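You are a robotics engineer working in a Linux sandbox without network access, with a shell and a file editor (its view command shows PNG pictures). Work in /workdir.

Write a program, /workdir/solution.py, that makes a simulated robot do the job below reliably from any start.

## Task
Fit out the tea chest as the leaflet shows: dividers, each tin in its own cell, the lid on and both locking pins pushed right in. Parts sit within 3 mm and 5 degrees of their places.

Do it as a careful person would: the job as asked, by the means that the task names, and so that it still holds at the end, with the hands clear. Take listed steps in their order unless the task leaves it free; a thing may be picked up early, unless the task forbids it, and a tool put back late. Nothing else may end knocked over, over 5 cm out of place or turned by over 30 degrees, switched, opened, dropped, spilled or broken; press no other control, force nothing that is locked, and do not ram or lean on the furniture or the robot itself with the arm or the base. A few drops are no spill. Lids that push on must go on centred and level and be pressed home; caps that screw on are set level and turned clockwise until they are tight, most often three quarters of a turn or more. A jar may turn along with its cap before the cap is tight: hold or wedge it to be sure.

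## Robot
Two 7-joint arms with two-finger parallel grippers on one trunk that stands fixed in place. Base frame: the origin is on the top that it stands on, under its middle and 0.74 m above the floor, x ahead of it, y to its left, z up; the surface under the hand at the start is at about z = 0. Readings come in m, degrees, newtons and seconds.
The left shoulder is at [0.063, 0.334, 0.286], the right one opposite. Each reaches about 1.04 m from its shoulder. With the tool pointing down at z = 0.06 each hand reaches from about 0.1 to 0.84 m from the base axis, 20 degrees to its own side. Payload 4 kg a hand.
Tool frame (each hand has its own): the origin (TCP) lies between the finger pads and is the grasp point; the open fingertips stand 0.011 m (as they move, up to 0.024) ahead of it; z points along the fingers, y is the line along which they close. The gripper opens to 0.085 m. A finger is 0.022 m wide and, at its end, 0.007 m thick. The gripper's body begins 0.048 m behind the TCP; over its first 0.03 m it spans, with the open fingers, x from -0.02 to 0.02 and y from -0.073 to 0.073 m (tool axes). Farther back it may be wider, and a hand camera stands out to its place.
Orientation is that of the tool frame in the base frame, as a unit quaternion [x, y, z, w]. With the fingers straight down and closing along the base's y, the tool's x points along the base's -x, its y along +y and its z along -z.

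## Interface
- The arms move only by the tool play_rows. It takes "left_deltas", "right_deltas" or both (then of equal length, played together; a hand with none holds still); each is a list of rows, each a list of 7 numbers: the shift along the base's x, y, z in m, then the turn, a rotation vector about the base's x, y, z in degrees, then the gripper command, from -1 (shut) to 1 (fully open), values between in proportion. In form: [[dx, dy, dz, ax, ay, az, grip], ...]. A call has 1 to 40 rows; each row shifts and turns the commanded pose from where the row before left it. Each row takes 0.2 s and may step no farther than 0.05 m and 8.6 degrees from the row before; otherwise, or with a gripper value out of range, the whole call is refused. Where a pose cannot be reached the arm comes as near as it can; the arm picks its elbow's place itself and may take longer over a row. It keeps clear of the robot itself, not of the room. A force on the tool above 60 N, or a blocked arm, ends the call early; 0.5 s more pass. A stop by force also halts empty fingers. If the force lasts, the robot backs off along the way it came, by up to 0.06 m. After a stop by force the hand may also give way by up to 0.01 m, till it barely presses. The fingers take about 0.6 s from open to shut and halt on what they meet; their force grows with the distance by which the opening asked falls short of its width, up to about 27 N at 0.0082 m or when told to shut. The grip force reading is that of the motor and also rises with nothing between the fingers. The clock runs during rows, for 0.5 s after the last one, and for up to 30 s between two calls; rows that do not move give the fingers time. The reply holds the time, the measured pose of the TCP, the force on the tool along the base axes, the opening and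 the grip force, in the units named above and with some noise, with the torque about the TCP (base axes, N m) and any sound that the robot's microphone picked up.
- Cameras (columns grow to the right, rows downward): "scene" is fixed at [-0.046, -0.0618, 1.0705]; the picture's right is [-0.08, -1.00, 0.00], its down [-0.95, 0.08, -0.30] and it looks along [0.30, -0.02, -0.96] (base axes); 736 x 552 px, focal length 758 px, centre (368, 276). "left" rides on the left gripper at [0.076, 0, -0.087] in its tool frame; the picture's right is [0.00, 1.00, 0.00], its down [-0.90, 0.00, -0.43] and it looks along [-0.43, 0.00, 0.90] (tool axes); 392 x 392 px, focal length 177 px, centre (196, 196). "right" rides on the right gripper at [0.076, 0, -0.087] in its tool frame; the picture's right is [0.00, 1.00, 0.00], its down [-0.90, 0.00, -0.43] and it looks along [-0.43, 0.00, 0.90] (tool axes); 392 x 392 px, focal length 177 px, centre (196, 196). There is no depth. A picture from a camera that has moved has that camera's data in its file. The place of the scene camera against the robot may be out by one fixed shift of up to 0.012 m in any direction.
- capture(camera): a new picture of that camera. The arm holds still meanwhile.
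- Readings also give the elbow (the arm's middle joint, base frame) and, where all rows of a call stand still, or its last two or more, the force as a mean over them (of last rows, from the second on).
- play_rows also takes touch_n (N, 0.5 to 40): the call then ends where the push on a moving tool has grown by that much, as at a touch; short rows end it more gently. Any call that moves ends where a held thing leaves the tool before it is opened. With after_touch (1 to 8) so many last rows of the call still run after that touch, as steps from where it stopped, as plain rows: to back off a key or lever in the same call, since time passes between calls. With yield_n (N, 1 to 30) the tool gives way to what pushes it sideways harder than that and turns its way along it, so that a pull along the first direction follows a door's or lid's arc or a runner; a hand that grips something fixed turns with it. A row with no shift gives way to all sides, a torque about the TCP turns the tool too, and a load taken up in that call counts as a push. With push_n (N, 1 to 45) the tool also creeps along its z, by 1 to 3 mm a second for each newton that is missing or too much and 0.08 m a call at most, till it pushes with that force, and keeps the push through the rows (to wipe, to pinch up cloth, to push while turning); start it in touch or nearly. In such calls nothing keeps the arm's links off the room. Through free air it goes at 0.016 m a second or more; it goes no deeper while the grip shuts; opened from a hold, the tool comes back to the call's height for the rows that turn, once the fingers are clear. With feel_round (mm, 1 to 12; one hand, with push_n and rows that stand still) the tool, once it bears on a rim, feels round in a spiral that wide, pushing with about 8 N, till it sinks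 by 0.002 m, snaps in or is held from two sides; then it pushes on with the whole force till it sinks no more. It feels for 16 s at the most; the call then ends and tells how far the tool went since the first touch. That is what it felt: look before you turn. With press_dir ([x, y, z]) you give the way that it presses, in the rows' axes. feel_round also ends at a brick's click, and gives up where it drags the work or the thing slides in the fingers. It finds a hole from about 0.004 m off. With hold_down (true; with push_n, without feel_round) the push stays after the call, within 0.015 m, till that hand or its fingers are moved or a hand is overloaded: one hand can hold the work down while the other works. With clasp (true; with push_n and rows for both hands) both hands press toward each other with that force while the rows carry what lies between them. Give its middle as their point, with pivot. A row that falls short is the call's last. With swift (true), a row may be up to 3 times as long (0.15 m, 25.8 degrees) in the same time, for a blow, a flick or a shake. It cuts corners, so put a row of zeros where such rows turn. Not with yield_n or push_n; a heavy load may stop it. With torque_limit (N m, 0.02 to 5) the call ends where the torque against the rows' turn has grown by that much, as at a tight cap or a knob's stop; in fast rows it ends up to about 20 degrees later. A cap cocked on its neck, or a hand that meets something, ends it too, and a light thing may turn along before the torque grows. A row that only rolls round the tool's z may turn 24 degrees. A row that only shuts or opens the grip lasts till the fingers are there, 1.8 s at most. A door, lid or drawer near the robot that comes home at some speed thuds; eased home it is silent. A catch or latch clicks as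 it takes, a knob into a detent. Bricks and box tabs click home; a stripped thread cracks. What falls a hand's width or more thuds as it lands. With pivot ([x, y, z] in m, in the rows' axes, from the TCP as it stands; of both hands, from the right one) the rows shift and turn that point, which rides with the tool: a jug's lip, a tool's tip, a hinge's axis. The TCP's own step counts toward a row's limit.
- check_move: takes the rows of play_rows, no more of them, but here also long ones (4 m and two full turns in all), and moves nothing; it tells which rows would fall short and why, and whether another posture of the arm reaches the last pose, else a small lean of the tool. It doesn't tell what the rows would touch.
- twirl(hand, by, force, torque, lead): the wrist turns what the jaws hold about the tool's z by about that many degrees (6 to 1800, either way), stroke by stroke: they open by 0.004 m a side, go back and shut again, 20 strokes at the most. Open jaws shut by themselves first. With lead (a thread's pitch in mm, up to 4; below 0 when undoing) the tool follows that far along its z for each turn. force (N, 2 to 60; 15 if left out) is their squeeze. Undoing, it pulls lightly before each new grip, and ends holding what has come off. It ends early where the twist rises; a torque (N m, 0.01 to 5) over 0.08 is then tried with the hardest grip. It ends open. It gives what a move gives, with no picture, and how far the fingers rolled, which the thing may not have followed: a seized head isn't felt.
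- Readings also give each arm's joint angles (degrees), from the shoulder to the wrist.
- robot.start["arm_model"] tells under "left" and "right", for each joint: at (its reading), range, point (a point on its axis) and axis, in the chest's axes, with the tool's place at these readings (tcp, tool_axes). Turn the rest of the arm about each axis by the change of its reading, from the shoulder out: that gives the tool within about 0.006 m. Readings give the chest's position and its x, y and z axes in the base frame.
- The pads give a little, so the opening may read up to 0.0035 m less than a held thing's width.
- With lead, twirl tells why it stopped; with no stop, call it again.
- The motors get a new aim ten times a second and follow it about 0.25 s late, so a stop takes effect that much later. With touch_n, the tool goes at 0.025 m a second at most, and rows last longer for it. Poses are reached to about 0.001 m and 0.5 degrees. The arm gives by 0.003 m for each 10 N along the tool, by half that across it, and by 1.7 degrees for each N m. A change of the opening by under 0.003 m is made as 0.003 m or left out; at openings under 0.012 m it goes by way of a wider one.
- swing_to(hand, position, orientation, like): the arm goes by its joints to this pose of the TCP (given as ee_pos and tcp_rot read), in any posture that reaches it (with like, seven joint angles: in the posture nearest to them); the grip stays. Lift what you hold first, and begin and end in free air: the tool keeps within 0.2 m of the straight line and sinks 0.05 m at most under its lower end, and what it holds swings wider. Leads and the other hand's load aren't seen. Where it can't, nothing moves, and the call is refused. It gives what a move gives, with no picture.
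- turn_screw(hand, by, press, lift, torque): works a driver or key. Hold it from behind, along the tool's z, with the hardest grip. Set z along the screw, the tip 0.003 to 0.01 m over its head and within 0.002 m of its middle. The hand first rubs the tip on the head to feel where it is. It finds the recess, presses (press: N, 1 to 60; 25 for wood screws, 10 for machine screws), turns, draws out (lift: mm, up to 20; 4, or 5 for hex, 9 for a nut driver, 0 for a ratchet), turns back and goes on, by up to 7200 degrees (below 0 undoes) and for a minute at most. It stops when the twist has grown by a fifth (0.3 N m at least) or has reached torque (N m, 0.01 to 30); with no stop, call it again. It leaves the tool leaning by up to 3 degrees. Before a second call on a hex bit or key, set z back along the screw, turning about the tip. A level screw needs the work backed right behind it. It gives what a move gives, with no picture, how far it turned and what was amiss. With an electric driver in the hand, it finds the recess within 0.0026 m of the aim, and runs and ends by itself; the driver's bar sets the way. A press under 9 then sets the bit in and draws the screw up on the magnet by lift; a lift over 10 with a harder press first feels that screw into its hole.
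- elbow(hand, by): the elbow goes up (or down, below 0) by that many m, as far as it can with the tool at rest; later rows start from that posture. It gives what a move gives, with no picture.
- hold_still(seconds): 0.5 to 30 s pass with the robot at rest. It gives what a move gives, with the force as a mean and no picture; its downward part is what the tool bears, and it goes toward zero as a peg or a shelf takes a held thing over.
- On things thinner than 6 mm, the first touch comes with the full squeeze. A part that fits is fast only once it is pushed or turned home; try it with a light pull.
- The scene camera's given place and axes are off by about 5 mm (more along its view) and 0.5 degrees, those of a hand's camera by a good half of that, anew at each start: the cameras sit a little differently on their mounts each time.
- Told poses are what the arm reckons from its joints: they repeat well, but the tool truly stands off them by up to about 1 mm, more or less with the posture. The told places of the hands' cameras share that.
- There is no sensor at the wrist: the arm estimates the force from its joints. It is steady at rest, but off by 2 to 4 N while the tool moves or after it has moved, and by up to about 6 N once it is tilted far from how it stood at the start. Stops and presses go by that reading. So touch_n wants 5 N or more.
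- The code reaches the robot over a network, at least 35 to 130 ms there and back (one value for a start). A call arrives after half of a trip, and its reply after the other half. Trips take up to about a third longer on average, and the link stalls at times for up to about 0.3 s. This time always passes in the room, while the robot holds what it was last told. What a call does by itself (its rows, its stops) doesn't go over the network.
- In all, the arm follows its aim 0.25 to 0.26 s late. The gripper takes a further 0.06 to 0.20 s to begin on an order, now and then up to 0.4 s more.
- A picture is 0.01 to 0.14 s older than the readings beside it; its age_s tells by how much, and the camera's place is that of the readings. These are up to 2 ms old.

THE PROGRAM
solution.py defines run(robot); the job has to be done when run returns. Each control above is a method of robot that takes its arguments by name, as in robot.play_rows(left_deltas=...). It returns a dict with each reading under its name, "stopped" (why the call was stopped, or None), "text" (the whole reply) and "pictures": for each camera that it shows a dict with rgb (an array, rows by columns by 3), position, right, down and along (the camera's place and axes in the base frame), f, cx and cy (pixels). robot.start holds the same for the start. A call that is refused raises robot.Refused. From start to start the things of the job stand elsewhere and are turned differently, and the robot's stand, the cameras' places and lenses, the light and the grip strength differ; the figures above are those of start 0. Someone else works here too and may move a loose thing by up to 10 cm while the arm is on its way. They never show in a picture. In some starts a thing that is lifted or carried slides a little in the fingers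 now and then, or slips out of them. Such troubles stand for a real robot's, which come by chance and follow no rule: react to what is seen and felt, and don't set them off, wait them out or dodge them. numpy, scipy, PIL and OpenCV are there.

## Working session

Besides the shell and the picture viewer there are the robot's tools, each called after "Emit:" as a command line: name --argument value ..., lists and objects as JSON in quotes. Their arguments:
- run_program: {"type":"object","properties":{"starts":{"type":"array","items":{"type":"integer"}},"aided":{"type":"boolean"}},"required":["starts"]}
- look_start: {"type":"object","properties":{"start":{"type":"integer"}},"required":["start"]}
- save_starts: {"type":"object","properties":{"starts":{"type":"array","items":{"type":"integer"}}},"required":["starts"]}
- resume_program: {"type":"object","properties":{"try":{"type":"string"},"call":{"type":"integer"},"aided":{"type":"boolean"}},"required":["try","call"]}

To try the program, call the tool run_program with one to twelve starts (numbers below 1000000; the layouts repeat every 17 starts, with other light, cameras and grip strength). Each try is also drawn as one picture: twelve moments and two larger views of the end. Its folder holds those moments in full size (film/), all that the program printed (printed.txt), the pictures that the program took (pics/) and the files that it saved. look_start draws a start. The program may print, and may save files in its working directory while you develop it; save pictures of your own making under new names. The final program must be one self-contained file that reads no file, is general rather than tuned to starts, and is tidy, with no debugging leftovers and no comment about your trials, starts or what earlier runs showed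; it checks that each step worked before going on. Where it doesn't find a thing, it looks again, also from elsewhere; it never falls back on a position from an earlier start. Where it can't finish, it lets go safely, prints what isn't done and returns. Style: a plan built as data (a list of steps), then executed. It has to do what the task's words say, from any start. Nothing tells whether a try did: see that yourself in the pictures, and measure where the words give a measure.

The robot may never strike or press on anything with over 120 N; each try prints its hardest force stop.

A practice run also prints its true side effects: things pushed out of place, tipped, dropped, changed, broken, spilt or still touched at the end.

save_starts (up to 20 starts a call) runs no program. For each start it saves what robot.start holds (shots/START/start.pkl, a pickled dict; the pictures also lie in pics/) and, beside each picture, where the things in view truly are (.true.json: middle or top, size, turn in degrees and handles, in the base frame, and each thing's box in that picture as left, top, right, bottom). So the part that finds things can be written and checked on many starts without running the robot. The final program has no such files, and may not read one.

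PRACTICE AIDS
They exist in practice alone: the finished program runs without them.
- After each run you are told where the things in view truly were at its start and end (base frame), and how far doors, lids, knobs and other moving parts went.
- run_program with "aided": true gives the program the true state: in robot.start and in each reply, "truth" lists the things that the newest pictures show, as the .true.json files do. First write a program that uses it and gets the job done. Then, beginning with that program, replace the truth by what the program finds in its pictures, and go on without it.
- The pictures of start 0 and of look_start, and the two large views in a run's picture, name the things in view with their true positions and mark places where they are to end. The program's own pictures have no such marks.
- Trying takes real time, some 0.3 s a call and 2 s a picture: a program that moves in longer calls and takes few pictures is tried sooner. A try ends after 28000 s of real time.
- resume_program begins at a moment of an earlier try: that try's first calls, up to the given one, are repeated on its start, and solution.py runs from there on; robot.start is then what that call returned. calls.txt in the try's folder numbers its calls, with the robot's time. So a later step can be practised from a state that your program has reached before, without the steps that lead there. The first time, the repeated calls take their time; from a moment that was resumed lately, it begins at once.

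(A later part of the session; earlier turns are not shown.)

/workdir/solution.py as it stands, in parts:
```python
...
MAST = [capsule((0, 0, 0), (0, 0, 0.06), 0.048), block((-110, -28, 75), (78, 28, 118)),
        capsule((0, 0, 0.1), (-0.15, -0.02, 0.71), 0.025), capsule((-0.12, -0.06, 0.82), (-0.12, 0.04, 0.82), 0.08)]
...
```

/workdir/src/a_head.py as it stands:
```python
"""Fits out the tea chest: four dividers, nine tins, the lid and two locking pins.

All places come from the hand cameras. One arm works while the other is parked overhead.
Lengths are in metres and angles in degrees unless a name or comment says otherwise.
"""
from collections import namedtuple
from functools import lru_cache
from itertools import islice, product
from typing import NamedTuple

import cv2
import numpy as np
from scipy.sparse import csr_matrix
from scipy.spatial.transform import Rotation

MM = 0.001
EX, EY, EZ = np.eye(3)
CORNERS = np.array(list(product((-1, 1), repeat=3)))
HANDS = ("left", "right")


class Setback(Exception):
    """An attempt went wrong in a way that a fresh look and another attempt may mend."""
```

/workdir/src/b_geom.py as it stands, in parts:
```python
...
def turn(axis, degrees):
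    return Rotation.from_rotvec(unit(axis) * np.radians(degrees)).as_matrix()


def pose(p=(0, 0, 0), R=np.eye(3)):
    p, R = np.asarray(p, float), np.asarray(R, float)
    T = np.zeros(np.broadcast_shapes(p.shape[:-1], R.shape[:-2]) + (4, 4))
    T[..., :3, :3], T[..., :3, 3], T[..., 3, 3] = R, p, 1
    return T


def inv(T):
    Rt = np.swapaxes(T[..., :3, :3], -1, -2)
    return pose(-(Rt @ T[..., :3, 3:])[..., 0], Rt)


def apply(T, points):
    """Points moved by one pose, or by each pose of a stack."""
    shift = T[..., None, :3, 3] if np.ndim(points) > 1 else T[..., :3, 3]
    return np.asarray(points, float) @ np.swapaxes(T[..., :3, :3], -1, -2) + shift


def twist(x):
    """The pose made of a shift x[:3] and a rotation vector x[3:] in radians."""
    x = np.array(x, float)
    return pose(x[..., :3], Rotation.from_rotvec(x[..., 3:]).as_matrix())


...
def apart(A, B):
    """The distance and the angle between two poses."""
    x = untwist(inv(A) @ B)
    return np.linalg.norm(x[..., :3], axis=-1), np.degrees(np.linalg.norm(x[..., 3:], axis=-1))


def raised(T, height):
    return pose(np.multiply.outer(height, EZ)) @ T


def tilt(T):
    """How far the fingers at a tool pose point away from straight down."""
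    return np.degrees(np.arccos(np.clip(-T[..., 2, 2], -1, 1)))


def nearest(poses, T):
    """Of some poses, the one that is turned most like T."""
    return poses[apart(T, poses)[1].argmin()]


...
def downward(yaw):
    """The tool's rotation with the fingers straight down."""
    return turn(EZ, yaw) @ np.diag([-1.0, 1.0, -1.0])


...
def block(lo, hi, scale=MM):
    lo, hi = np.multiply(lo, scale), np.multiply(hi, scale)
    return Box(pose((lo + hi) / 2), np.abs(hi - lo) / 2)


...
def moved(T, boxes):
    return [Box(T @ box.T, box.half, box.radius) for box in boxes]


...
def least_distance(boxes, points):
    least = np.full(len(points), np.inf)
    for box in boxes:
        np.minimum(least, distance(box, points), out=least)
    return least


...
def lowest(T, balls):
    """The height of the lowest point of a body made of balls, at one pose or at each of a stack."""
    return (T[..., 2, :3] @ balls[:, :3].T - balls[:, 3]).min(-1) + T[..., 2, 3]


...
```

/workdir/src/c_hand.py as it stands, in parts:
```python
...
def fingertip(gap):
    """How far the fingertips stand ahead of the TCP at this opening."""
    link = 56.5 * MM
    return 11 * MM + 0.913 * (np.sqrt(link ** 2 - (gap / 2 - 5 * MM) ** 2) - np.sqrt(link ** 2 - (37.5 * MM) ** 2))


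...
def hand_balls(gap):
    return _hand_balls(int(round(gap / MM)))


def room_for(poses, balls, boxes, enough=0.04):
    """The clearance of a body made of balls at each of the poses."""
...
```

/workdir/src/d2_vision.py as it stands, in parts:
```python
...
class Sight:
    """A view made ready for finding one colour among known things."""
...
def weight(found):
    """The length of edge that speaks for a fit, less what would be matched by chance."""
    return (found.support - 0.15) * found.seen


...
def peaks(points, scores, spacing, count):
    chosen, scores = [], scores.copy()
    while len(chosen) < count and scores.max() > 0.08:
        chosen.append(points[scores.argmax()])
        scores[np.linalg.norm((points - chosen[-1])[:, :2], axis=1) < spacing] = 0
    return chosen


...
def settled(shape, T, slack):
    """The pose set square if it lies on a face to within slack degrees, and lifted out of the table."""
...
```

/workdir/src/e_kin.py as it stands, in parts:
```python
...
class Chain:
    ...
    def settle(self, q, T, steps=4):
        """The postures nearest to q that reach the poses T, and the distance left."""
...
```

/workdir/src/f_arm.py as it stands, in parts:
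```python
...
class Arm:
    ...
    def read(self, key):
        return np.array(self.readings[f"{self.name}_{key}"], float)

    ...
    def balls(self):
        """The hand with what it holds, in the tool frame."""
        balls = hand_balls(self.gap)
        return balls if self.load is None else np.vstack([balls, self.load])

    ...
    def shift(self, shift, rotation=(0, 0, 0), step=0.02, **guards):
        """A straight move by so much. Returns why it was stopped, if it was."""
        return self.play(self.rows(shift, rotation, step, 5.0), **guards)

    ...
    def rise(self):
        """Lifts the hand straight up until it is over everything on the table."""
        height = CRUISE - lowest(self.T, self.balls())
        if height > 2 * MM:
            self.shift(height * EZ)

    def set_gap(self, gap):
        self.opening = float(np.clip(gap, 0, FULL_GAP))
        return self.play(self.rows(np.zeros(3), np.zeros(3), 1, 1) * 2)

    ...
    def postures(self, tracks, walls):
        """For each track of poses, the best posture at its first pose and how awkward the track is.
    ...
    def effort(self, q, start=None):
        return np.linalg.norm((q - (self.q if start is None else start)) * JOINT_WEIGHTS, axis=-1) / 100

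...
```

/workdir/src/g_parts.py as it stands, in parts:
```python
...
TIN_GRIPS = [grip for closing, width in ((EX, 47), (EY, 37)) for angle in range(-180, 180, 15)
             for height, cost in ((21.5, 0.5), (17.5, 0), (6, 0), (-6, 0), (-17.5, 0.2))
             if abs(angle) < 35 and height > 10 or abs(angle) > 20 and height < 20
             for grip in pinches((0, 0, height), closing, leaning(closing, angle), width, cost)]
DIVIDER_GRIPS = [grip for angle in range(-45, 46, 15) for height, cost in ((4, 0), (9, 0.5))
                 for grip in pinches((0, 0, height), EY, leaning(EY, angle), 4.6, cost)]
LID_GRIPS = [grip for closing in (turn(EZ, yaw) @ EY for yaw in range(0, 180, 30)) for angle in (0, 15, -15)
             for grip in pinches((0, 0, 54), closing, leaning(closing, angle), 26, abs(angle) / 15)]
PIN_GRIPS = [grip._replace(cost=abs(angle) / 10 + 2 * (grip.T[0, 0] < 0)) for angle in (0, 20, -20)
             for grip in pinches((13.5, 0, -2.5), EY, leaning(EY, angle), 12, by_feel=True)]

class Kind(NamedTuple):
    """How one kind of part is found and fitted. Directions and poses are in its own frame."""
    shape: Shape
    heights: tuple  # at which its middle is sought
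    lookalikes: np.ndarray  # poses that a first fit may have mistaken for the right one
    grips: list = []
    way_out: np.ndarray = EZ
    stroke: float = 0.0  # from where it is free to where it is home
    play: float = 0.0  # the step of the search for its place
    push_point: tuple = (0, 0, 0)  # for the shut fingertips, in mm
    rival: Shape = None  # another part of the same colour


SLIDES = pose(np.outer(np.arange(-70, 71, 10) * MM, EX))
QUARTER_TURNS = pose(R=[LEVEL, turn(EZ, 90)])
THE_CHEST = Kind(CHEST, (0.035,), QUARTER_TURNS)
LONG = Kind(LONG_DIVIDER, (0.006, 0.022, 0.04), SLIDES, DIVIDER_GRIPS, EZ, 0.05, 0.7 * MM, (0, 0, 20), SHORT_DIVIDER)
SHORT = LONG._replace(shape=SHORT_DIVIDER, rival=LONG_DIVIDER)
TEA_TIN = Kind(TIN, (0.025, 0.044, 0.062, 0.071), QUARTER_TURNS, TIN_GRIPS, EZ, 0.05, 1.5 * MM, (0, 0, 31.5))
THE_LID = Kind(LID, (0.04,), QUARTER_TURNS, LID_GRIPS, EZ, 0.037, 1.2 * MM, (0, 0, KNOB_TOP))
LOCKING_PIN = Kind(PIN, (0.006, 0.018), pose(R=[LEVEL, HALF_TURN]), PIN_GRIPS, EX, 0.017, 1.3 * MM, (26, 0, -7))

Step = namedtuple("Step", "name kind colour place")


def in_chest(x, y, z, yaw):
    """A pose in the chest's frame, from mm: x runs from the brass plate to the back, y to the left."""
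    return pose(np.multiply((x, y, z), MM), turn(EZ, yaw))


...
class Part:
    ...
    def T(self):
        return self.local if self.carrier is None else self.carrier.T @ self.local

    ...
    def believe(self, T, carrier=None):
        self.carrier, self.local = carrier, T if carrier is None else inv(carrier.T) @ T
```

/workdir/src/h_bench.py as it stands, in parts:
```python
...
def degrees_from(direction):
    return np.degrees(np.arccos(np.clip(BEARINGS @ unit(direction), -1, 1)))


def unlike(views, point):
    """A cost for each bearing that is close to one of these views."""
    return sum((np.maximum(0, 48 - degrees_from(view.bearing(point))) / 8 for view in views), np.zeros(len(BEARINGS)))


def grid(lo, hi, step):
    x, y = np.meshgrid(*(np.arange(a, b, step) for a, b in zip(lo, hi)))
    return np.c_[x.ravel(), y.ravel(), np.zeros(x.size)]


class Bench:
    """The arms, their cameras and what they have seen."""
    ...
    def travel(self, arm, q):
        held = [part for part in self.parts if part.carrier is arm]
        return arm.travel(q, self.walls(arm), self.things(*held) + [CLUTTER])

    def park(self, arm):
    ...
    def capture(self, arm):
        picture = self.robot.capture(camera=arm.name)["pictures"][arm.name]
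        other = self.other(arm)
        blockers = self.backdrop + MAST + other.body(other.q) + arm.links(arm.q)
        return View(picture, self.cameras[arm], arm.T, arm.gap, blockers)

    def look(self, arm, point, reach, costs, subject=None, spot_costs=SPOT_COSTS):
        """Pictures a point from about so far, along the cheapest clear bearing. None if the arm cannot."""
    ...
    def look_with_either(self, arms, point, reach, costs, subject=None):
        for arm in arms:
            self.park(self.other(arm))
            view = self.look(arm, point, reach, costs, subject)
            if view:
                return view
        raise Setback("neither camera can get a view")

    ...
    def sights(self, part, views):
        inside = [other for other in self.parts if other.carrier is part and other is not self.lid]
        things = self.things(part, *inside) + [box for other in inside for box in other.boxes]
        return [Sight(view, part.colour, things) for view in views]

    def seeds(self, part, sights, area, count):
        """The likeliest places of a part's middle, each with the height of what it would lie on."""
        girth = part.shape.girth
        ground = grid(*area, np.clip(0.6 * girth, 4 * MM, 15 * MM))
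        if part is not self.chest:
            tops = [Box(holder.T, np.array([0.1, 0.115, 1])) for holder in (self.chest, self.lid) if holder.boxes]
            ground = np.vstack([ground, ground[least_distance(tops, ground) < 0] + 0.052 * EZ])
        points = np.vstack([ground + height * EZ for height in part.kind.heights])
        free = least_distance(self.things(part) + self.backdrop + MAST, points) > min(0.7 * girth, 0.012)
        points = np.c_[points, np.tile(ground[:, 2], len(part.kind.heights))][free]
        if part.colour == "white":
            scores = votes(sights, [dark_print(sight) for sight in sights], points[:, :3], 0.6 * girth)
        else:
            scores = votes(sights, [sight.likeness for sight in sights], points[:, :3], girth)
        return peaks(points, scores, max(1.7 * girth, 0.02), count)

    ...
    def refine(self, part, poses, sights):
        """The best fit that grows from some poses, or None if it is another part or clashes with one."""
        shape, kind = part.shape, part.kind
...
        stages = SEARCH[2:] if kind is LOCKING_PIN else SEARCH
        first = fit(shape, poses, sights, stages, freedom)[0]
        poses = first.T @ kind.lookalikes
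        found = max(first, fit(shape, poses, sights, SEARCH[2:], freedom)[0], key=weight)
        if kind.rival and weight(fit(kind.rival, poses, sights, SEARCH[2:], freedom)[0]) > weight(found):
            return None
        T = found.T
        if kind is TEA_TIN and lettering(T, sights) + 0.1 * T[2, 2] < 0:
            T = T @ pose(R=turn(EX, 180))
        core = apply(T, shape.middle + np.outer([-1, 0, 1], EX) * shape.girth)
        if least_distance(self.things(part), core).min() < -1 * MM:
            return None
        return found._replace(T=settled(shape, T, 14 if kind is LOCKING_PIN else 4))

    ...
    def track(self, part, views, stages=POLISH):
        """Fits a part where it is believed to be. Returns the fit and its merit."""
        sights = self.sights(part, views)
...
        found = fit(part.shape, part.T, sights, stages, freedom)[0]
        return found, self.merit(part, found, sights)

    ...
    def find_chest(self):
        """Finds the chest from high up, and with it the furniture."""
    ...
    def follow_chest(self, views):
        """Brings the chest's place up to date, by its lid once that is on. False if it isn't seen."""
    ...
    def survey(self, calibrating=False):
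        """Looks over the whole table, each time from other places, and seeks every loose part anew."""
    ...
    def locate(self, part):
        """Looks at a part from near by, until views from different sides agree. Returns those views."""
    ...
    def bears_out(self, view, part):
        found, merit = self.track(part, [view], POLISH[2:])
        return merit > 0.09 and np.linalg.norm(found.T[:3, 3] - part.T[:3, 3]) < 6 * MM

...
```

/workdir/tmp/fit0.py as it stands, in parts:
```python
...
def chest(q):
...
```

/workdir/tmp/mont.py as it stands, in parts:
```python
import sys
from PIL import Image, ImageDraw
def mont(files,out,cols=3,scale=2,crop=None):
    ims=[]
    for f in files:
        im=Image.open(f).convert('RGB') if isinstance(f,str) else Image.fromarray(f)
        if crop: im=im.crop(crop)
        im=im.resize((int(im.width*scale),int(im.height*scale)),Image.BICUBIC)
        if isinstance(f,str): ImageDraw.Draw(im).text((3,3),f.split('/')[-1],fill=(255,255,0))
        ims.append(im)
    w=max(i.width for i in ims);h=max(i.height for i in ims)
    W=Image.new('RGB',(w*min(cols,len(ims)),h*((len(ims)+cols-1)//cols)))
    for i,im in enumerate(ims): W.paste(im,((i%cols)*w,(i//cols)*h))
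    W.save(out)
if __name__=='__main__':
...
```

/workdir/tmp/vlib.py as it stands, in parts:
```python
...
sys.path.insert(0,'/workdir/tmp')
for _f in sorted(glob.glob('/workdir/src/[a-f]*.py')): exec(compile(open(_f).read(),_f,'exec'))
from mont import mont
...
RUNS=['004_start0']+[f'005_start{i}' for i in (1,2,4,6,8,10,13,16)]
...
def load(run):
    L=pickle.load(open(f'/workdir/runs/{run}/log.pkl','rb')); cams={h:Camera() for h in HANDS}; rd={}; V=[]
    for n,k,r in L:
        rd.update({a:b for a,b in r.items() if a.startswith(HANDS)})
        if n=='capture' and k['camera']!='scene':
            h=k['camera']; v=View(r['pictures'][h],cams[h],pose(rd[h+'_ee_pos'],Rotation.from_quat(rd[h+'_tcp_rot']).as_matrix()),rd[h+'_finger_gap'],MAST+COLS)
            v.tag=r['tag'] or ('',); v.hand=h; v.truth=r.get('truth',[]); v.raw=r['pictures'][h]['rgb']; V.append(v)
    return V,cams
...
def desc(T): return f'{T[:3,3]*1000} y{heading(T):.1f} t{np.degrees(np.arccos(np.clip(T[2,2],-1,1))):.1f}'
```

```bash
cd /workdir && python3 - <<'EOF'
p='src/h_bench.py'; s=open(p).read()
old=s[s.index('        inside = [other for other in self.parts'):s.index('    def seeds(')]
s=s.replace(old,'''        return [Sight(view, part.colour, self.things(part)) for view in views]

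''')
s=s.replace('''        freedom = FLAT if part is self.chest else ON_ITS_SIDE if kind is LOCKING_PIN else LOOSE
''','')
s=s.replace('stages, freedom)[0]\n        poses = first','stages, kind.freedom)[0]\n        poses = first').replace('SEARCH[2:], freedom)','SEARCH[2:], kind.freedom)')
s=s.replace('''        freedom = FLAT if part is self.chest else ON_ITS_SIDE if part.kind is LOCKING_PIN else LOOSE
        found = fit(part.shape, part.T, sights, stages, freedom)[0]''','''        found = fit(part.shape, part.T, sights, stages, part.kind.freedom)[0]''')
s=s.replace('settled(shape, T, 14 if kind is LOCKING_PIN else 4))','settled(shape, T, kind.slack))')
open(p,'w').write(s)
p='src/g_parts.py'; s=open(p).read()
old=s[s.index('class Kind('):s.index('Step = namedtuple')]
new='''class Kind(NamedTuple):
    """How one kind of part is found and fitted. Directions and poses are in its own frame."""
    shape: Shape
    heights: tuple  # at which its middle is sought
    lookalikes: np.ndarray  # poses that a first fit may have mistaken for the right one
    freedom: np.ndarray = LOOSE
    slack: float = 4  # a smaller tilt than this is taken for none
    rival: Shape = None  # another part of the same colour
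    grips: list = []
    openings: tuple = (18 * MM, 9 * MM)  # how much wider than the part the fingers come to it
    way_out: np.ndarray = EZ
    stroke: float = 0.052  # from just outside its place to home
    play: float = 1.3 * MM  # the step of the search for its place
    firm: float = 16  # newtons that press it home
    push_point: tuple = (0, 0, 0)  # for the shut fingertips, in mm


QUARTER_TURNS = pose(R=[LEVEL, turn(EZ, 90)])
THE_CHEST = Kind(CHEST, (0.035,), QUARTER_TURNS, FLAT)
LONG = Kind(LONG_DIVIDER, (0.006, 0.022, 0.04), pose(np.outer(np.arange(-70, 71, 10) * MM, EX)), rival=SHORT_DIVIDER,
            grips=DIVIDER_GRIPS, play=0.7 * MM, push_point=(0, 0, 20))
SHORT = LONG._replace(shape=SHORT_DIVIDER, rival=LONG_DIVIDER)
TEA_TIN = Kind(TIN, (0.025, 0.044, 0.062, 0.071), QUARTER_TURNS, grips=TIN_GRIPS, push_point=(0, 0, TIN_HALF[2]))
THE_LID = Kind(LID, (0.04,), QUARTER_TURNS, slack=2, grips=LID_GRIPS, openings=(26 * MM,), stroke=0.04,
               push_point=(0, 0, KNOB_TOP))
LOCKING_PIN = Kind(PIN, (0.006, 0.018), pose(R=[LEVEL, HALF_TURN]), ON_ITS_SIDE, 14, grips=PIN_GRIPS,
                   openings=(7 * MM,), way_out=EX, stroke=0.018, firm=10, push_point=(PIN_HEAD + 11, 0, -7))

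'''
s=s.replace(old,new)
open(p,'w').write(s)
EOF
cat > src/i_choose.py <<'EOF'


# ---------------------------------------------------------------- choosing arm, grip and goal

Move = namedtuple("Move", "cost arm grip opening target home drop")
APPROACH = 0.04
LET_GO = 10 * MM
MAT_TOP = 9 * MM


def to_cruise(T, balls, least=0.0):
    return raised(T, max(least, CRUISE - lowest(T, balls)))


def with_load(part, held, gap):
    """The hand with a part that it holds at a pose, as balls in the tool frame."""
    hull = part.shape.hull
    return np.vstack([hand_balls(gap), np.c_[apply(held, hull[:, :3]), hull[:, 3]]])


def pick_track(part, grip, opening):
    """Tool poses: over the part, just short of it, at it, and with it lifted."""
    grasp = part.T @ grip.T
    near = grasp @ pose(-APPROACH * EZ)
    return np.array([to_cruise(near, hand_balls(opening)), near, grasp,
                     to_cruise(grasp, with_load(part, inv(grip.T), grip.width), 0.06)])


def way_out(part, target, home):
    return target[:3, :3] @ part.kind.way_out if home else EZ


def place_track(part, held, width, target, home):
    """Tool poses with a part in the hand: over its target, ready for the last stroke, and there."""
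    goal = target @ inv(held)
    ready = pose(way_out(part, target, home) * part.kind.stroke) @ goal
    return np.array([to_cruise(ready, with_load(part, held, width)), ready, goal])


class Chooser:
    """Weighs the ways of taking one part as it lies now. Grips that have failed count against it."""

    def __init__(self, bench, part, failed):
        self.bench, self.part, self.failed = bench, part, failed
        self.walls = {arm: bench.walls(arm, parked=True) for arm in bench.arms}
        self.picks = {}

    def track_cost(self, arm, track, gap):
        walls = self.walls[arm]
        q, cost = arm.postures(track[None], walls)
        if not np.isfinite(cost[0]):
            return np.inf, q[0]
        room = room_for(track, hand_balls(gap), walls + arm.column).min()
        return (cost[0] + max(0, 0.02 - room) / 0.008 if room > 5 * MM else np.inf), q[0]

    def pick_cost(self, arm, grip):
        """The cost of taking the part so, the opening to come with and the posture over it."""
        part, things = self.part, self.bench.things() + self.bench.fixtures
        options = [(np.inf, 0, None)]
        for i, extra in enumerate(part.kind.openings):
            opening = grip.width + extra
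            track = pick_track(part, grip, opening)
            if lowest(track[2], hand_balls(grip.width)) < MAT_TOP + MM and not grip.by_feel:
                break
            passing = np.concatenate([track[2] @ pose(np.outer([0, -0.012, -0.025, -0.04], EZ)),
                                      raised(track[2], np.array([0.015, 0.035]))])
            room = room_for(passing[:4], hand_balls(opening), things).min()
            room = min(room, room_for(passing[4:], hand_balls(grip.width), self.bench.things(part)).min() + 3 * MM)
            if room > 2 * MM:
                cost, q = self.track_cost(arm, track, opening)
                options.append((cost + 0.3 * i + max(0, 7 * MM - room) / (3 * MM), opening, q))
                if room > 7 * MM:
                    break
        return min(options, key=lambda option: option[0])

    def drop(self, grip, goal, out, most):
        """The least height over its goal at which the fingers have room to open, or None."""
        things = self.bench.things(self.part)
        for drop in np.arange(0, most + 1e-6, 2 * MM):
            poses = pose(np.outer(drop + np.array([0, 0.012, 0.03]), out)) @ goal
            if all(room_for(poses, hand_balls(gap), things).min() > 1.5 * MM for gap in (grip.width + LET_GO, grip.width)):
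                return drop
        return None

    def weigh(self, arm, grip, target, home):
        if (arm, id(grip)) not in self.picks:
            self.picks[arm, id(grip)] = self.pick_cost(arm, grip)
        picking, opening, q_pick = self.picks[arm, id(grip)]
        if not np.isfinite(picking):
            return None
        part = self.part
        absolute = self.bench.chest.T @ target if home else target
        track = place_track(part, inv(grip.T), grip.width, absolute, home)
        if not home and not grip.by_feel and lowest(track[2], hand_balls(grip.width + LET_GO)) < 4 * MM:
            return None
        placing, q_place = self.track_cost(arm, track, grip.width + LET_GO)
        if not np.isfinite(placing):
            return None
        drop = self.drop(grip, track[2], way_out(part, absolute, home), 0.022 * (home and part.kind is TEA_TIN))
        if drop is None:
            return None
        cost = (picking + placing + 0.4 * arm.effort(q_place, q_pick) + (drop > 0) + drop / (6 * MM)
                + sum(1.5 if grip is other else 0.5 for used, other in self.failed if used is arm))
        return Move(cost, arm, grip, opening, target, home, drop)

    def best(self, targets, costs, home):
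        """The cheapest move to any of the targets, or None."""
        part, grips = self.part, self.part.kind.grips
        tools = np.array([grip.T for grip in grips])
        picking = tilt(part.T @ tools)[:, None]
        placing = tilt((self.bench.chest.T @ targets if home else targets)[None] @ tools[:, None])
        bounds = (np.array([[grip.cost] for grip in grips]) + costs + (picking / 40) ** 2 + picking / 100
                  + (placing / (20 if home else 45)) ** 2 + placing / 100)
        bounds[(picking > 78) | (placing > (35 if home else 78))] = np.inf
        best = None
        for i, j in zip(*np.unravel_index(np.argsort(bounds, None)[:np.isfinite(bounds).sum()], bounds.shape)):
            if best and bounds[i, j] + (0.8 if home else 2.0) > best.cost:
                break
            for arm in self.bench.arms:
                move = self.weigh(arm, grips[i], targets[j], home)
                if move and (not best or move.cost + bounds[i, j] < best.cost):
                    best = move._replace(cost=move.cost + bounds[i, j])
        return best

    def spare_places(self):
        """Poses on the bare table from which the part would be easier to take, with their costs."""
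        bench, shape = self.bench, self.part.shape
        points = bench.bare
        room = least_distance(bench.things(self.part) + bench.fixtures + bench.backdrop + MAST, points + 0.02 * EZ)
        room -= np.abs(shape.hull[:, :2]).max()
        reach = np.array([np.linalg.norm((points - arm.chain.shoulder)[:, :2], axis=1) for arm in bench.arms])
        scores = 1 + 12 * np.minimum(room, 0.06) - 2 * np.abs(np.clip(reach, 0.36, 0.6) - reach).sum(0)
        spots = peaks(points, np.where(room > 0.012, scores, 0), 0.07, 4)
        rests = [shape.rests[0]] + [rest for rest in shape.rests[1:] if abs(rest[2, 2]) < 0.01 and self.part.kind is TEA_TIN]
        places = [(pose(spot, turn(EZ, yaw)) @ rest, 0.3 * i + 6 * (k > 0))
                  for i, spot in enumerate(spots) for yaw in range(0, 360, 45) for k, rest in enumerate(rests)]
        return np.array([T for T, _ in places]).reshape(-1, 4, 4), np.array([cost for _, cost in places])

    def choose(self):
        """Straight into the chest if that is sound; else first onto the table, for a better grip."""
        targets = self.part.place @ self.part.shape.symmetries
        direct = self.best(targets, np.zeros(len(targets)), True)
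        if direct and direct.cost < 9:
            return direct
        aside = self.best(*self.spare_places(), False)
        if direct and not (aside and aside.cost + 3 < direct.cost):
            return direct
        if not aside:
            raise Setback("no grip reaches it")
        return aside
EOF
cat > src/j_fit.py <<'EOF'


# ---------------------------------------------------------------- taking, fitting and checking

ATTEMPTS = 8
NUDGES = [(0, 0), (0, 0), (0, 1), (0, -1), (1, 0), (-1, 0), (1, 1), (-1, -1), (1, -1), (-1, 1), (0, 2), (0, -2)]
IN_HAND = np.array([5 * MM, 0.3 * MM, 5 * MM, 0.004, 0.1, 0.005])
ON_THE_KNOB = np.array([4 * MM, 1 * MM, 4 * MM, 0.02, 0.06, 0.06])
TOUCH = 7


class Fitter:
    """Brings parts to their places, one at a time."""

    def __init__(self, bench):
        self.bench = bench
        self.failed = []

    def reach(self, arm, track):
        """Swings to the first pose of a track, in a posture that can follow the rest."""
        q, cost = arm.postures(track[None], self.bench.walls(arm))
        if not (np.isfinite(cost[0]) and self.bench.travel(arm, arm.chain.settle(q[0], track[0])[0])):
            raise Setback(f"the {arm.name} arm finds no way there")

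    def pick(self, part, move, views):
        bench, arm, grip = self.bench, move.arm, move.grip
        bench.park(bench.other(arm))
        arm.set_gap(move.opening)
        track = pick_track(part, grip, move.opening)
        self.reach(arm, track)
        arm.go(track[1], touch_n=TOUCH + 3)
        view = bench.capture(arm)
        if not bench.bears_out(view, part):
            raise Setback("it is no longer where it was")
        part.believe(settled(part.shape, bench.track(part, views + [view])[0].T, part.kind.slack))
        _, near, grasp, lifted = pick_track(part, grip, move.opening)
        arm.go(near)
        if grip.by_feel:
            arm.go(raised(grasp, 6 * MM), touch_n=TOUCH)
            if not arm.shift(-15 * MM * EZ, step=2 * MM, touch_n=TOUCH - 1) or arm.T[2, 3] > grasp[2, 3] + 2 * MM:
                raise Setback("the fingertips did not find what it lies on")
            arm.shift(1.2 * MM * EZ)
        else:
            arm.go(grasp, touch_n=TOUCH + 2)
        held = inv(arm.T) @ part.T
        arm.set_gap(0)
        if not -3.6 * MM < arm.gap - grip.width < 1.6 * MM:
            raise Setback(f"the fingers shut to {arm.gap / MM:.1f} mm on it")
        self.hold(part, arm, held)
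        if arm.shift(0.025 * EZ, step=5 * MM, touch_n=18):
            raise Setback("it does not come free")
        arm.move(lifted)

    def hold(self, part, arm, held):
        part.carrier, part.local = arm, held
        arm.load = with_load(part, held, 0)[-len(part.shape.hull):]
        arm.least_gap = arm.gap - max(2.5 * MM, 0.2 * arm.gap)

    def let_go(self, part, arm, out):
        """Opens the fingers a little and takes the hand away."""
        arm.load = None
        part.believe(part.T)
        arm.set_gap(arm.gap + LET_GO)
        arm.shift(0.012 * out, step=5 * MM)
        arm.rise()

    def inspect(self, part, arm, with_other):
        """Measures how the part sits in the fingers; the other hand's camera sees it from the side."""
        bench, other = self.bench, self.bench.other(arm)
        views = [bench.capture(arm)]
        if with_other:
            costs = np.minimum(*(degrees_from(s * arm.T[:3, 1] + 0.6 * EZ) for s in (1, -1))) / 20
            view = bench.look(other, part.middle, 0.17 + 0.7 * part.shape.girth, costs, part)
            views += [view] if view else []
            bench.park(other)
        to_tool = np.kron(np.eye(2), part.local[:3, :3])
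        prior = to_tool.T @ np.diag((ON_THE_KNOB if part.kind is THE_LID else IN_HAND) ** -2.0) @ to_tool
        slides = [twist([x, 0, z, 0, angle, 0]) for x, z, angle in product((0, -0.006, 0.006), (0, 0.007), (0, -0.15, 0.15))]
        sights = bench.sights(part, views)
        still = fit(part.shape, part.T, sights, POLISH, prior)[0]
        slid = fit(part.shape, arm.T @ np.array(slides) @ part.local, sights, ((8, 18), (6, 12)) + POLISH, prior)[0]
        found = slid if weight(slid) > 1.15 * weight(still) else still
        if found.support > 0.2:
            self.hold(part, arm, inv(arm.T) @ found.T)
        return views

    def put_down(self, part, arm, target):
        """Stands the held part on the table."""
        self.reach(arm, place_track(part, part.local, arm.gap, target, False))
        self.inspect(part, arm, False)
        _, ready, goal = place_track(part, part.local, arm.gap, target, False)
        arm.go(ready, touch_n=TOUCH + 3)
        arm.shift(-(part.kind.stroke + 6 * MM) * EZ, step=5 * MM, touch_n=TOUCH + 1)
        self.let_go(part, arm, EZ)

    def insert(self, part, move):
        """Carries the held part to the chest and slides it home, feeling round if it catches."""
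        bench, arm, kind = self.bench, move.arm, part.kind

        def track():
            return place_track(part, part.local, arm.gap, bench.chest.T @ move.target, True)

        self.reach(arm, track())
        overhead = [bench.capture(arm)]
        bench.follow_chest(overhead)
        for i, nudge in enumerate(NUDGES):
            if apart(arm.T, track()[1])[0] > 0.008:
                arm.go(raised(track()[1], arm.T[2, 3] - track()[1][2, 3]), touch_n=TOUCH + 3)
                arm.go(track()[1], touch_n=TOUCH + 3)
            views = self.inspect(part, arm, i in (1, 6) or i == 0 and kind is not TEA_TIN)
            if not bench.follow_chest(views + overhead):
                raise Setback("the chest is not to be seen")
            overhead = []
            _, ready, goal = track()
            target = bench.chest.T @ move.target
            out = way_out(part, target, True)
            across = np.array([axis for axis in target[:3, :3].T if abs(axis @ out) < 0.5])
            arm.go(pose(kind.play * (nudge @ across)) @ ready, touch_n=TOUCH + 3)
            if self.stroke(arm, kind, goal[:3, 3] + move.drop * out, out, 0 if move.drop else 2.5 * MM):
                self.let_go(part, arm, out)
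                part.believe(target)
                return
            arm.shift(out * ((ready - arm.T)[:3, 3] @ out), step=5 * MM)
        raise Setback("it does not go in")

    def stroke(self, arm, kind, goal, out, beyond):
        """Pushes toward a goal for the TCP, gently at first and firmly once inside. True if it got there."""
        def left():
            return (arm.T[:3, 3] - goal) @ out

        stopped = arm.shift(-out * (left() + beyond), step=4 * MM, touch_n=TOUCH)
        if stopped and left() < 0.6 * kind.stroke:
            arm.shift(-out * (max(left(), 0) + beyond + 1.5 * MM), step=2 * MM, touch_n=kind.firm)
        return left() < 3 * MM

    def shortfall(self, part):
        """How far the part stands out of its place, or None if it is not over it at all."""
        target = nearest(self.bench.chest.T @ part.place @ part.shape.symmetries, part.T)
        corners = part.shape.hull[:, :3]
        errors = apply(inv(target) @ part.T, corners) - corners
        along = errors @ part.kind.way_out
        aside = np.linalg.norm(errors - np.outer(along, part.kind.way_out), axis=1).mean()
        return along.max() if aside < 4.5 * MM and along.max() < 0.6 * part.kind.stroke else None

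    def confirm(self, part, arm):
        """Sees from two sides where the part has ended up. True if it is home."""
        bench, middle = self.bench, part.middle
        views = [bench.capture(arm)]
        costs = unlike(views, middle) + np.minimum(*(degrees_from(s * part.T[:3, 1] + 1.2 * EZ) for s in (1, -1))) / 25
        views.append(bench.look_with_either([arm, bench.other(arm)], middle, 0.18, costs, part))
        if part is not bench.lid:
            bench.follow_chest(views)
        found, merit = bench.track(part, views)
        if merit < 0.15:
            return False
        part.believe(found.T)
        return self.is_home(part)

    def is_home(self, part):
        shortfall = self.shortfall(part)
        if shortfall is None or shortfall > 2.6 * MM:
            return False
        part.believe(nearest(self.bench.chest.T @ part.place @ part.shape.symmetries, part.T), self.bench.chest)
        return True

    def press(self, part):
        """Pushes a part that stands proud of its place the rest of the way, with shut fingers."""
        bench, kind = self.bench, part.kind
        target = bench.chest.T @ part.place
        out = way_out(part, target, True)
        options = []
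        for arm, yaw in product(bench.arms, (0, 180)):
            goal = target @ pose(np.multiply(kind.push_point, MM) + fingertip(0) * EZ, downward(yaw))
            ready = pose(out * (self.shortfall(part) + 8 * MM)) @ goal
            track = np.array([to_cruise(ready, hand_balls(0), 0.03), ready, goal])
            options.append((arm.postures(track[None], bench.walls(arm, parked=True))[1][0], arm, track))
        _, arm, track = min(options, key=lambda option: option[0])
        bench.park(bench.other(arm))
        arm.set_gap(0)
        self.reach(arm, track)
        arm.go(track[1], touch_n=TOUCH + 3)
        arm.shift(track[2][:3, 3] - track[1][:3, 3] - 4 * MM * out, step=2 * MM, touch_n=kind.firm + 4)
        arm.shift(0.012 * out, step=5 * MM)
        arm.rise()
        part.believe(target)
        return arm

    def attempt(self, part, pressed):
        """One go at a part, from a fresh look at it. True if it is then home."""
        views = self.bench.locate(part)
        if self.is_home(part):
            return True
        if self.shortfall(part) is not None and len(pressed) < 2:
            pressed.append(part)
            return self.confirm(part, self.press(part))
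        move = Chooser(self.bench, part, self.failed).choose()
        origin = part.T
        try:
            self.pick(part, move, views)
            if not move.home:
                self.put_down(part, move.arm, move.target)
                return False
            self.insert(part, move)
        except (Setback, self.bench.robot.Refused):
            self.failed.append((move.arm, move.grip))
            self.recover(part, move.arm, origin)
            raise
        return self.confirm(part, move.arm)

    def recover(self, part, arm, origin):
        """Leaves the hand empty and clear; what it still holds goes back where it came from."""
        if arm.load is not None:
            try:
                arm.rise()
                self.put_down(part, arm, origin)
            except (Setback, self.bench.robot.Refused):
                if arm.load is not None:
                    self.lower_and_let_go(part, arm)
        if part.carrier is arm:
            part.believe(raised(part.T, -lowest(part.T, part.shape.hull)))
        arm.set_gap(max(arm.opening, arm.gap + LET_GO * (arm.opening == 0)))
        arm.rise()

    def lower_and_let_go(self, part, arm):
        with suppress(Slipped):
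            arm.shift(-lowest(arm.T, arm.balls()) * EZ, step=5 * MM, touch_n=TOUCH + 1)
            self.let_go(part, arm, EZ)

    def fit_in(self, part):
        self.failed, pressed = [], []
        for _ in range(ATTEMPTS):
            try:
                if self.attempt(part, pressed):
                    return True
            except (Setback, self.bench.robot.Refused) as trouble:
                print(f"{part.name}: {trouble}")
        return False


def run(robot):
    bench = Bench(robot)
    fitter, to_do = Fitter(bench), list(bench.parts)
    try:
        bench.find_chest()
        bench.survey(calibrating=True)
        while to_do and fitter.fit_in(to_do[0]):
            to_do.pop(0)
    except (Setback, robot.Refused) as trouble:
        print(f"Stopped: {trouble}")
    for arm in bench.arms:
        with suppress(Setback, robot.Refused):
            bench.park(arm)
    print("Not done: " + ", ".join(part.name for part in to_do) if to_do else "The tea chest is fitted out.")
EOF
sed -i 's/^from functools import lru_cache$/from contextlib import suppress\nfrom functools import lru_cache/' src/a_head.py
python3 - <<'EOF'
import json
d=json.load(open('/workdir/shots/8/pics/000_scene.true.json')); print([t for t in d['things'] if 'pink' in t['name'] or 'lid' in t['name']])
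EOF
```

```text
[{'name': 'pink tea tin', 'centre': [0.294, 0.047, 0.035], 'size': [0.047, 0.037, 0.063], 'yaw': 179.0, 'tilt': 39, 'foot_top_z': [-0.001, 0.071], 'box': [258, 190, 297, 228]}, {'name': 'chest lid', 'centre': [0.294, 0.25, 0.044], 'size': [0.187, 0.157, 0.069], 'yaw': -90.0, 'tilt': 0, 'foot_top_z': [0.009, 0.078], 'box': [116, 192, 240, 311]}]
```

```bash
cd /workdir && ls -la src && python3 -c "
import glob
for f in sorted(glob.glob('/workdir/src/*.py')): exec(compile(open(f).read(),f,'exec'))
print('loads', len(PLAN))"
```

```text
total 120
drwxr-xr-x 2 agent agent  4096 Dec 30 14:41 .
drwxr-xr-x 8 agent agent  4096 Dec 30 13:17 ..
-rw-r--r-- 1 agent agent   772 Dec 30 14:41 a_head.py
-rw-r--r-- 1 agent agent  4695 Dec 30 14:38 b_geom.py
-rw-r--r-- 1 agent agent  2589 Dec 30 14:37 c_hand.py
-rw-r--r-- 1 agent agent  6731 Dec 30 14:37 d1_shapes.py
-rw-r--r-- 1 agent agent 16739 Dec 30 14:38 d2_vision.py
-rw-r--r-- 1 agent agent  4108 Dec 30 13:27 e_kin.py
-rw-r--r-- 1 agent agent  9424 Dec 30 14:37 f_arm.py
-rw-r--r-- 1 agent agent  5398 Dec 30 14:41 g_parts.py
-rw-r--r-- 1 agent agent 17450 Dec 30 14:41 h_bench.py
-rw-r--r-- 1 agent agent  7613 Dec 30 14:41 i_choose.py
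-rw-r--r-- 1 agent agent 11601 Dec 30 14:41 j_fit.py
loads 16
```

```bash
cd /workdir && sed -i 's/cams={h:Camera() for h in HANDS}/cams={h:Camera(np.eye(4)) for h in HANDS}/; s#src/\[a-f\]\*.py#src/*.py#' tmp/vlib.py && cat > tmp/p1.py <<'EOF'
from vlib import *
import json
CAL=pickle.load(open('/workdir/tmp/cal.pkl','rb'))
class Fake:
    class Refused(Exception): pass
def world(s,sign=1):
    r=Fake(); r.start=pickle.load(open(f'/workdir/shots/{s}/start.pkl','rb')); b=Bench(r); T={}
    for c in ['scene','left','right']:
        for t in json.load(open(f'/workdir/shots/{s}/pics/000_{c}.true.json'))['things']: T[(t['name'],tuple(t['centre']))]=t
    L=list(T.values()); div=np.mean([t['centre'] for t in L if 'divider' in t['name']],0)
    cx=min((.2336,.2836,.3336),key=lambda x:abs(x-div[0])); cy=min(np.arange(-.175,.13,.05),key=lambda y:abs(y-div[1]-.236))
    o=pose((cx,cy,0)); b.chest.believe(o); b.furniture,b.area=moved(o,FURNITURE),WORK_AREA+o[:2,3]; b.backdrop=b.furniture+moved(o,TABLE_EDGES)
    run=[r for r in RUNS if r.endswith(f'start{s}')]
    for p in b.parts:
        key={'long':'long divider','short':'short divider'}.get(p.name.split()[1] if ' ' in p.name else '',None) or ('chest lid' if p.name=='lid' else 'locking pin' if p.name.endswith(' pin') else p.colour+' tea tin')
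        t=[t for t in L if t['name']==key]
        if not t: continue
        t=t[0]; L.remove(t); c=np.array(t['centre']); R=turn(EZ,t['yaw'])
        if p.name=='lid': p.believe(pose([*c[:2],.009],R@turn(EZ,90)))
        elif p.kind is TEA_TIN and t['tilt']:
            if t['tilt']==90: P=pose(c,R@(turn(EX,90*sign) if c[2]<.021 else turn(EZ,90)@turn(EY,90*sign)))
            else: P=pose(c,R@turn(EX,t['tilt']*sign))
            if run and t['tilt']!=90: P=CAL[run[0],p.colour]; P=P if P[2,2]>0 else P@pose(R=turn(EX,180))
            p.believe(P)
        else: p.believe(pose(c,R))
    b.fixtures=[x for p in b.parts if p.kind.rival for x in moved(p.T,[RACK_BAY])]
    g=grid(*b.area,.02); mats=[block((-125,110,-9),(125,430,9)),block((-125,-420,-9),(160,-120,9))]
    b.bare=g[least_distance(moved(o,mats),g)>.05]
    for a in b.arms: a.readings[a.name+'_joint angles']=a.parked
    return b
if __name__=='__main__':
  for s in (map(int,sys.argv[2:]) if sys.argv[2:] else range(17)):
    b=world(s,int(sys.argv[1])); out=[]; t0=time.time()
    for p in b.parts:
        if not p.boxes: out.append(p.name+'?'); continue
        txt=p.colour[:3]+':'
        for k in range(4):
            try: m=Chooser(b,p,[]).choose()
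            except Setback as e: txt+='FAIL'; break
            Q=b.chest.T@m.target if m.home else m.target
            txt+=f"{m.arm.name[0].upper()}{tilt(p.T@m.grip.T):.0f}/{tilt(Q@m.grip.T):.0f}"+(f"d{m.drop*1000:.0f}" if m.drop else '')+(f"({m.cost:.0f})" if m.cost>4.5 else '')+('' if m.home else '>')
            if m.home: break
            p.believe(Q)
        p.believe(b.chest.T@p.place,b.chest); out.append(txt)
    print(s,f'{time.time()-t0:.0f}s',' '.join(out),flush=True)
EOF
python3 tmp/p1.py 1
```

```text
0 9s map:L15/15 map:L15/15 map:L15/15 map:R0/0 red:R0/0 yel:R0/0 blu:L30/60(8)>L0/0 gre:R0/0 ora:R0/0 bla:R30/30>L0/0d12 pur:L0/0 pin:L0/0 whi:R15/15d14(5) wal:R0/0 ivo:R20/20(5) ivo:R0/0>R0/0>R0/0>R0/0>
1 6s map:L0/0 map:L0/0 map:R0/0 map:R0/0 red:R0/0 yel:R0/0 blu:R0/0 gre:R17/15 ora:R0/0 bla:L15/15d14(5) pur:R0/0 pin:R14/0 whi:R15/15d14(6) wal:L0/0 ivo:R20/20(5) ivo:R0/0>R0/0>R0/0>R0/0>
2 7s map:L0/0 map:L0/0 map:R0/0 map:R0/0 red:R0/0(8)>L45/45(5)>L0/0 yel:R12/15 blu:R0/0 gre:R15/15 ora:R15/15 bla:L11/15d14(5) pur:L0/0 pin:L0/0 whi:L0/0d12(5) wal:L0/0 ivo:R20/20(5) ivo:R20/20
3 3s map:L15/15 map:R0/0 map:R0/0 map:R0/0 red:R0/0 yel:R0/0 blu:R0/0 gre:R0/0 ora:R15/15 bla:R15/15d14(6) pur:L0/0 pin:L0/0 white tin? wal:R0/0 ivo:R20/20(5) ivo:R20/20(5)
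4 9s map:L0/0 map:L0/0 map:L0/0 map:L0/0 red:R0/0 yel:L15/15 blu:R0/0 gre:R0/0 ora:R19/15 bla:L19/30>R0/0d12 pur:R0/0d12(5) pin:L0/0 whi:R15/15d14(6) wal:R0/0 ivo:R20/20(5) ivo:FAIL
5 7s map:R0/0 map:R0/0 map:R0/0 map:R0/0 red:L0/0 yel:L0/0 blu:L0/0 gre:L15/15 ora:L30/30>R0/0d12 bla:L0/0d12 pur:L19/0 pin:L0/0 whi:L30/30d18(9) wal:L0/0 ivo:L20/20(5) ivo:R20/20
6 7s map:L0/0 map:R0/0 map:R0/0 map:R0/0 red:R3/15 yel:L0/0 blu:R0/0 gre:L45/45>R0/0 ora:R36/30d6(8) bla:L0/0d12 pur:L15/15 pin:L0/0 whi:L0/0d12(5) wal:L0/0 ivo:R0/0>R0/0>R0/0>R0/0> ivo:R20/20(5)
7 6s map:L0/0 map:L0/0 map:R0/0 map:R0/0 red:R3/15 yel:L0/0 blu:R0/0 gre:R0/0 ora:R30/30d2(6) bla:L0/0d12 pur:L0/0 pin:R0/0 whi:L15/15d14(6) wal:L0/0 ivo:L20/20(5) ivo:R20/20
8 16s map:L30/30(6) map:L0/0 map:L0/0 map:L0/0 red:R0/0 yel:R15/15 blu:R0/0 gre:R0/0 ora:FAIL bla:R30/30d18(9) pur:FAIL pin:L24/15 whi:R15/15d14(6) wal:R0/0 ivo:R20/20(5) ivo:FAIL
9 4s map:L0/0 map:L0/0 map:L0/0 map:L0/0 red:R0/0 yel:L0/0 blu:R17/0 gre:R0/0 ora:R15/15 bla:L15/15d14(6) pur:R0/0 pin:R0/0 white tin? wal:L0/0 ivo:R20/20(5) ivo:FAIL
10 5s map:R0/0 map:L0/0 map:R0/0 map:R0/0 red:L0/0 yel:L0/0 blu:R0/0 gre:R0/0 ora:R15/15 bla:L15/15d14(5) pur:L0/0 pin:L0/0 whi:L21/15d14(6) wal:L0/0 ivo:L20/20(5) ivo:R20/20
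11 6s map:L0/0 map:L0/0 map:R0/0 map:R0/0 red:R0/0 yel:R0/0 blu:R0/0 gre:R0/0 ora:R0/0 bla:L0/0d12 pur:R30/30d2(7) pin:R0/0 whi:L17/0d12 wal:L0/0 ivo:R20/20(5) ivo:R0/0>R0/0>R0/0>R0/0>
12 5s map:L15/15 map:R0/0 map:R0/0 map:R0/0 red:R0/0 yel:R0/0 blu:R0/0 gre:L15/0 ora:R0/0 bla:R30/30>L0/0d12 pur:L0/0 pin:L0/0 whi:R45/45>L0/0d12 wal:L0/0 ivo:R20/20 ivo:R20/20(5)
13 8s map:L0/0 map:L0/0 map:R0/0 map:R0/0 red:R0/0 yel:R0/0 blu:R0/0 gre:R0/0(8)>L45/45(5)>R0/0 ora:R15/15 bla:L0/0d12 pur:R30/60(5)>R0/0 pin:R0/0 whi:L15/15d14(5) wal:L0/0 ivo:R20/20(5) ivo:R20/20(5)
14 5s map:L15/15 map:R0/0 map:R0/0 map:R0/0 red:R0/0 yel:R0/0 blu:R0/0 gre:R0/0 ora:L0/0 bla:R15/15d14(6) pur:L0/0 pin:L0/0 whi:R15/15d14(5) wal:L0/0 ivo:R20/20(5) ivo:R20/20(5)
15 9s map:L15/15 map:L15/15 map:L15/15 map:R0/0 red:FAIL yel:R0/0 blu:L0/0 gre:R0/0(8)>L0/0(6)>L0/0(6)>L0/0(6)> ora:R0/0 bla:R45/45(5)>L0/0d12 pur:L0/0 pin:L0/0 whi:R15/15d14(5) wal:R0/0 ivo:R20/20(5) ivo:R0/0>R0/0>R0/0>R0/0>
16 7s map:L15/15 map:L15/15 map:R0/0 map:R0/0 red:R0/0 yel:R0/0 blu:L29/15 gre:L15/15 ora:R0/0 bla:R18/15d14(6) pur:L15/15 pin:L0/0 whi:R15/15d14(5) wal:L0/0 ivo:R20/20(5) ivo:R0/0>R0/0>R0/0>R0/0>
```

```bash
cd /workdir && cat > tmp/p2.py <<'EOF'
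from p1 import *
def upto(s,name,sign=1):
    b=world(s,sign)
    for p in b.parts:
        if p.name==name: return b,p
        if p.boxes: p.believe(b.chest.T@p.place,b.chest)
def why(b,p,maxtilt=78,n=14):
    rows=[]; th=b.things()+b.fixtures
    for g in p.kind.grips:
        G=p.T@g.T
        if tilt(G)>maxtilt: continue
        op=g.width+p.kind.openings[-1]; tr=pick_track(p,g,op)
        low=lowest(G,hand_balls(g.width)); room=room_for(G@pose(np.outer([0,-.012,-.025,-.04],EZ)),hand_balls(op),th).min()
        for a in b.arms:
            w=b.walls(a,True); rows.append((low>.01,room>.002,np.isfinite(a.postures(tr[None],w)[1][0]),room_for(tr,hand_balls(op),w+a.column).min()>.005,a.name,round(tilt(G)),round(low*1e3),round(room*1e3,1),round(room_for(tr,hand_balls(op),w+a.column).min()*1e3,1)))
    rows.sort(key=lambda r:(-sum(r[:4]),r[5])); print(p.name,desc(p.T),'ok',sum(sum(r[:4])==4 for r in rows),'of',len(rows))
    for r in rows[:n]: print('  ',''.join('+' if x else '-' for x in r[:4]),*r[4:])
if __name__=='__main__':
    b,p=upto(0,'left pin'); g=p.kind.grips
    for x in g:
        G=b.chest.T@p.place@x.T; B=hand_balls(x.width+LET_GO); P=apply(G,B[:,:3]); d=least_distance(b.things(p),P)-B[:,3]; print(x.cost,round(d.min()*1e3,1),B[d.argmin()]*1000)
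    for s,n in ((8,'orange tin'),(8,'purple tin'),(15,'red tin')): why(*upto(s,n),n=7)
    b,p=upto(15,'green tin'); c=Chooser(b,p,[]); T,k=c.spare_places(); print(np.unique(np.round(T[k<5][:,:2,3]*1000),axis=0),b.chest.T[:3,3])
EOF
python3 tmp/p2.py
```

```text
2.0 1.6 [ 13.   -18.5  -20.29   7.  ]
0.0 1.6 [-13.    18.5  -20.29   7.  ]
4.0 3.3 [ 11.   -18.    23.71   0.  ]
2.0 3.3 [-11.    18.    23.71   0.  ]
4.0 -7.9 [ 11.   -18.    -8.43   0.  ]
2.0 -7.9 [-11.    18.    -8.43   0.  ]
orange tin [ 68. 221.  19.] y-80.0 t90.0 ok 4 of 172
   ++++ right 30 14 2.2 8.0
   ++++ right 30 14 2.2 8.0
   ++++ left 45 11 4.5 8.6
   ++++ right 45 11 4.5 8.6
   +++- right 15 16 4.5 -25.1
   +++- right 15 16 4.5 -25.1
   +++- right 15 16 4.5 -23.0
purple tin [404.27 110.65  32.48] y109.8 t42.0 ok 42 of 288
   ++++ left 3 27 4.5 5.2
   ++++ right 3 27 4.5 5.2
   ++++ left 3 27 4.5 5.2
   ++++ right 3 27 4.5 5.2
   ++++ left 3 19 4.5 6.1
   ++++ right 3 19 4.5 6.1
   ++++ left 3 19 4.5 6.1
red tin [ 448. -590.   19.] y-144.0 t90.0 ok 0 of 172
   +++- right 0 19 4.5 -0.5
   +++- right 0 19 4.5 -0.5
   +++- right 0 19 4.5 -7.3
   +++- right 0 19 4.5 -7.3
   +++- right 0 19 4.5 -10.7
   +++- right 0 19 4.5 -10.7
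   +++- right 0 19 4.5 -14.4
[[114. -75.]
 [514. 225.]
 [594. -75.]
 [594.   5.]] [ 0.28 -0.12  0.  ]
```

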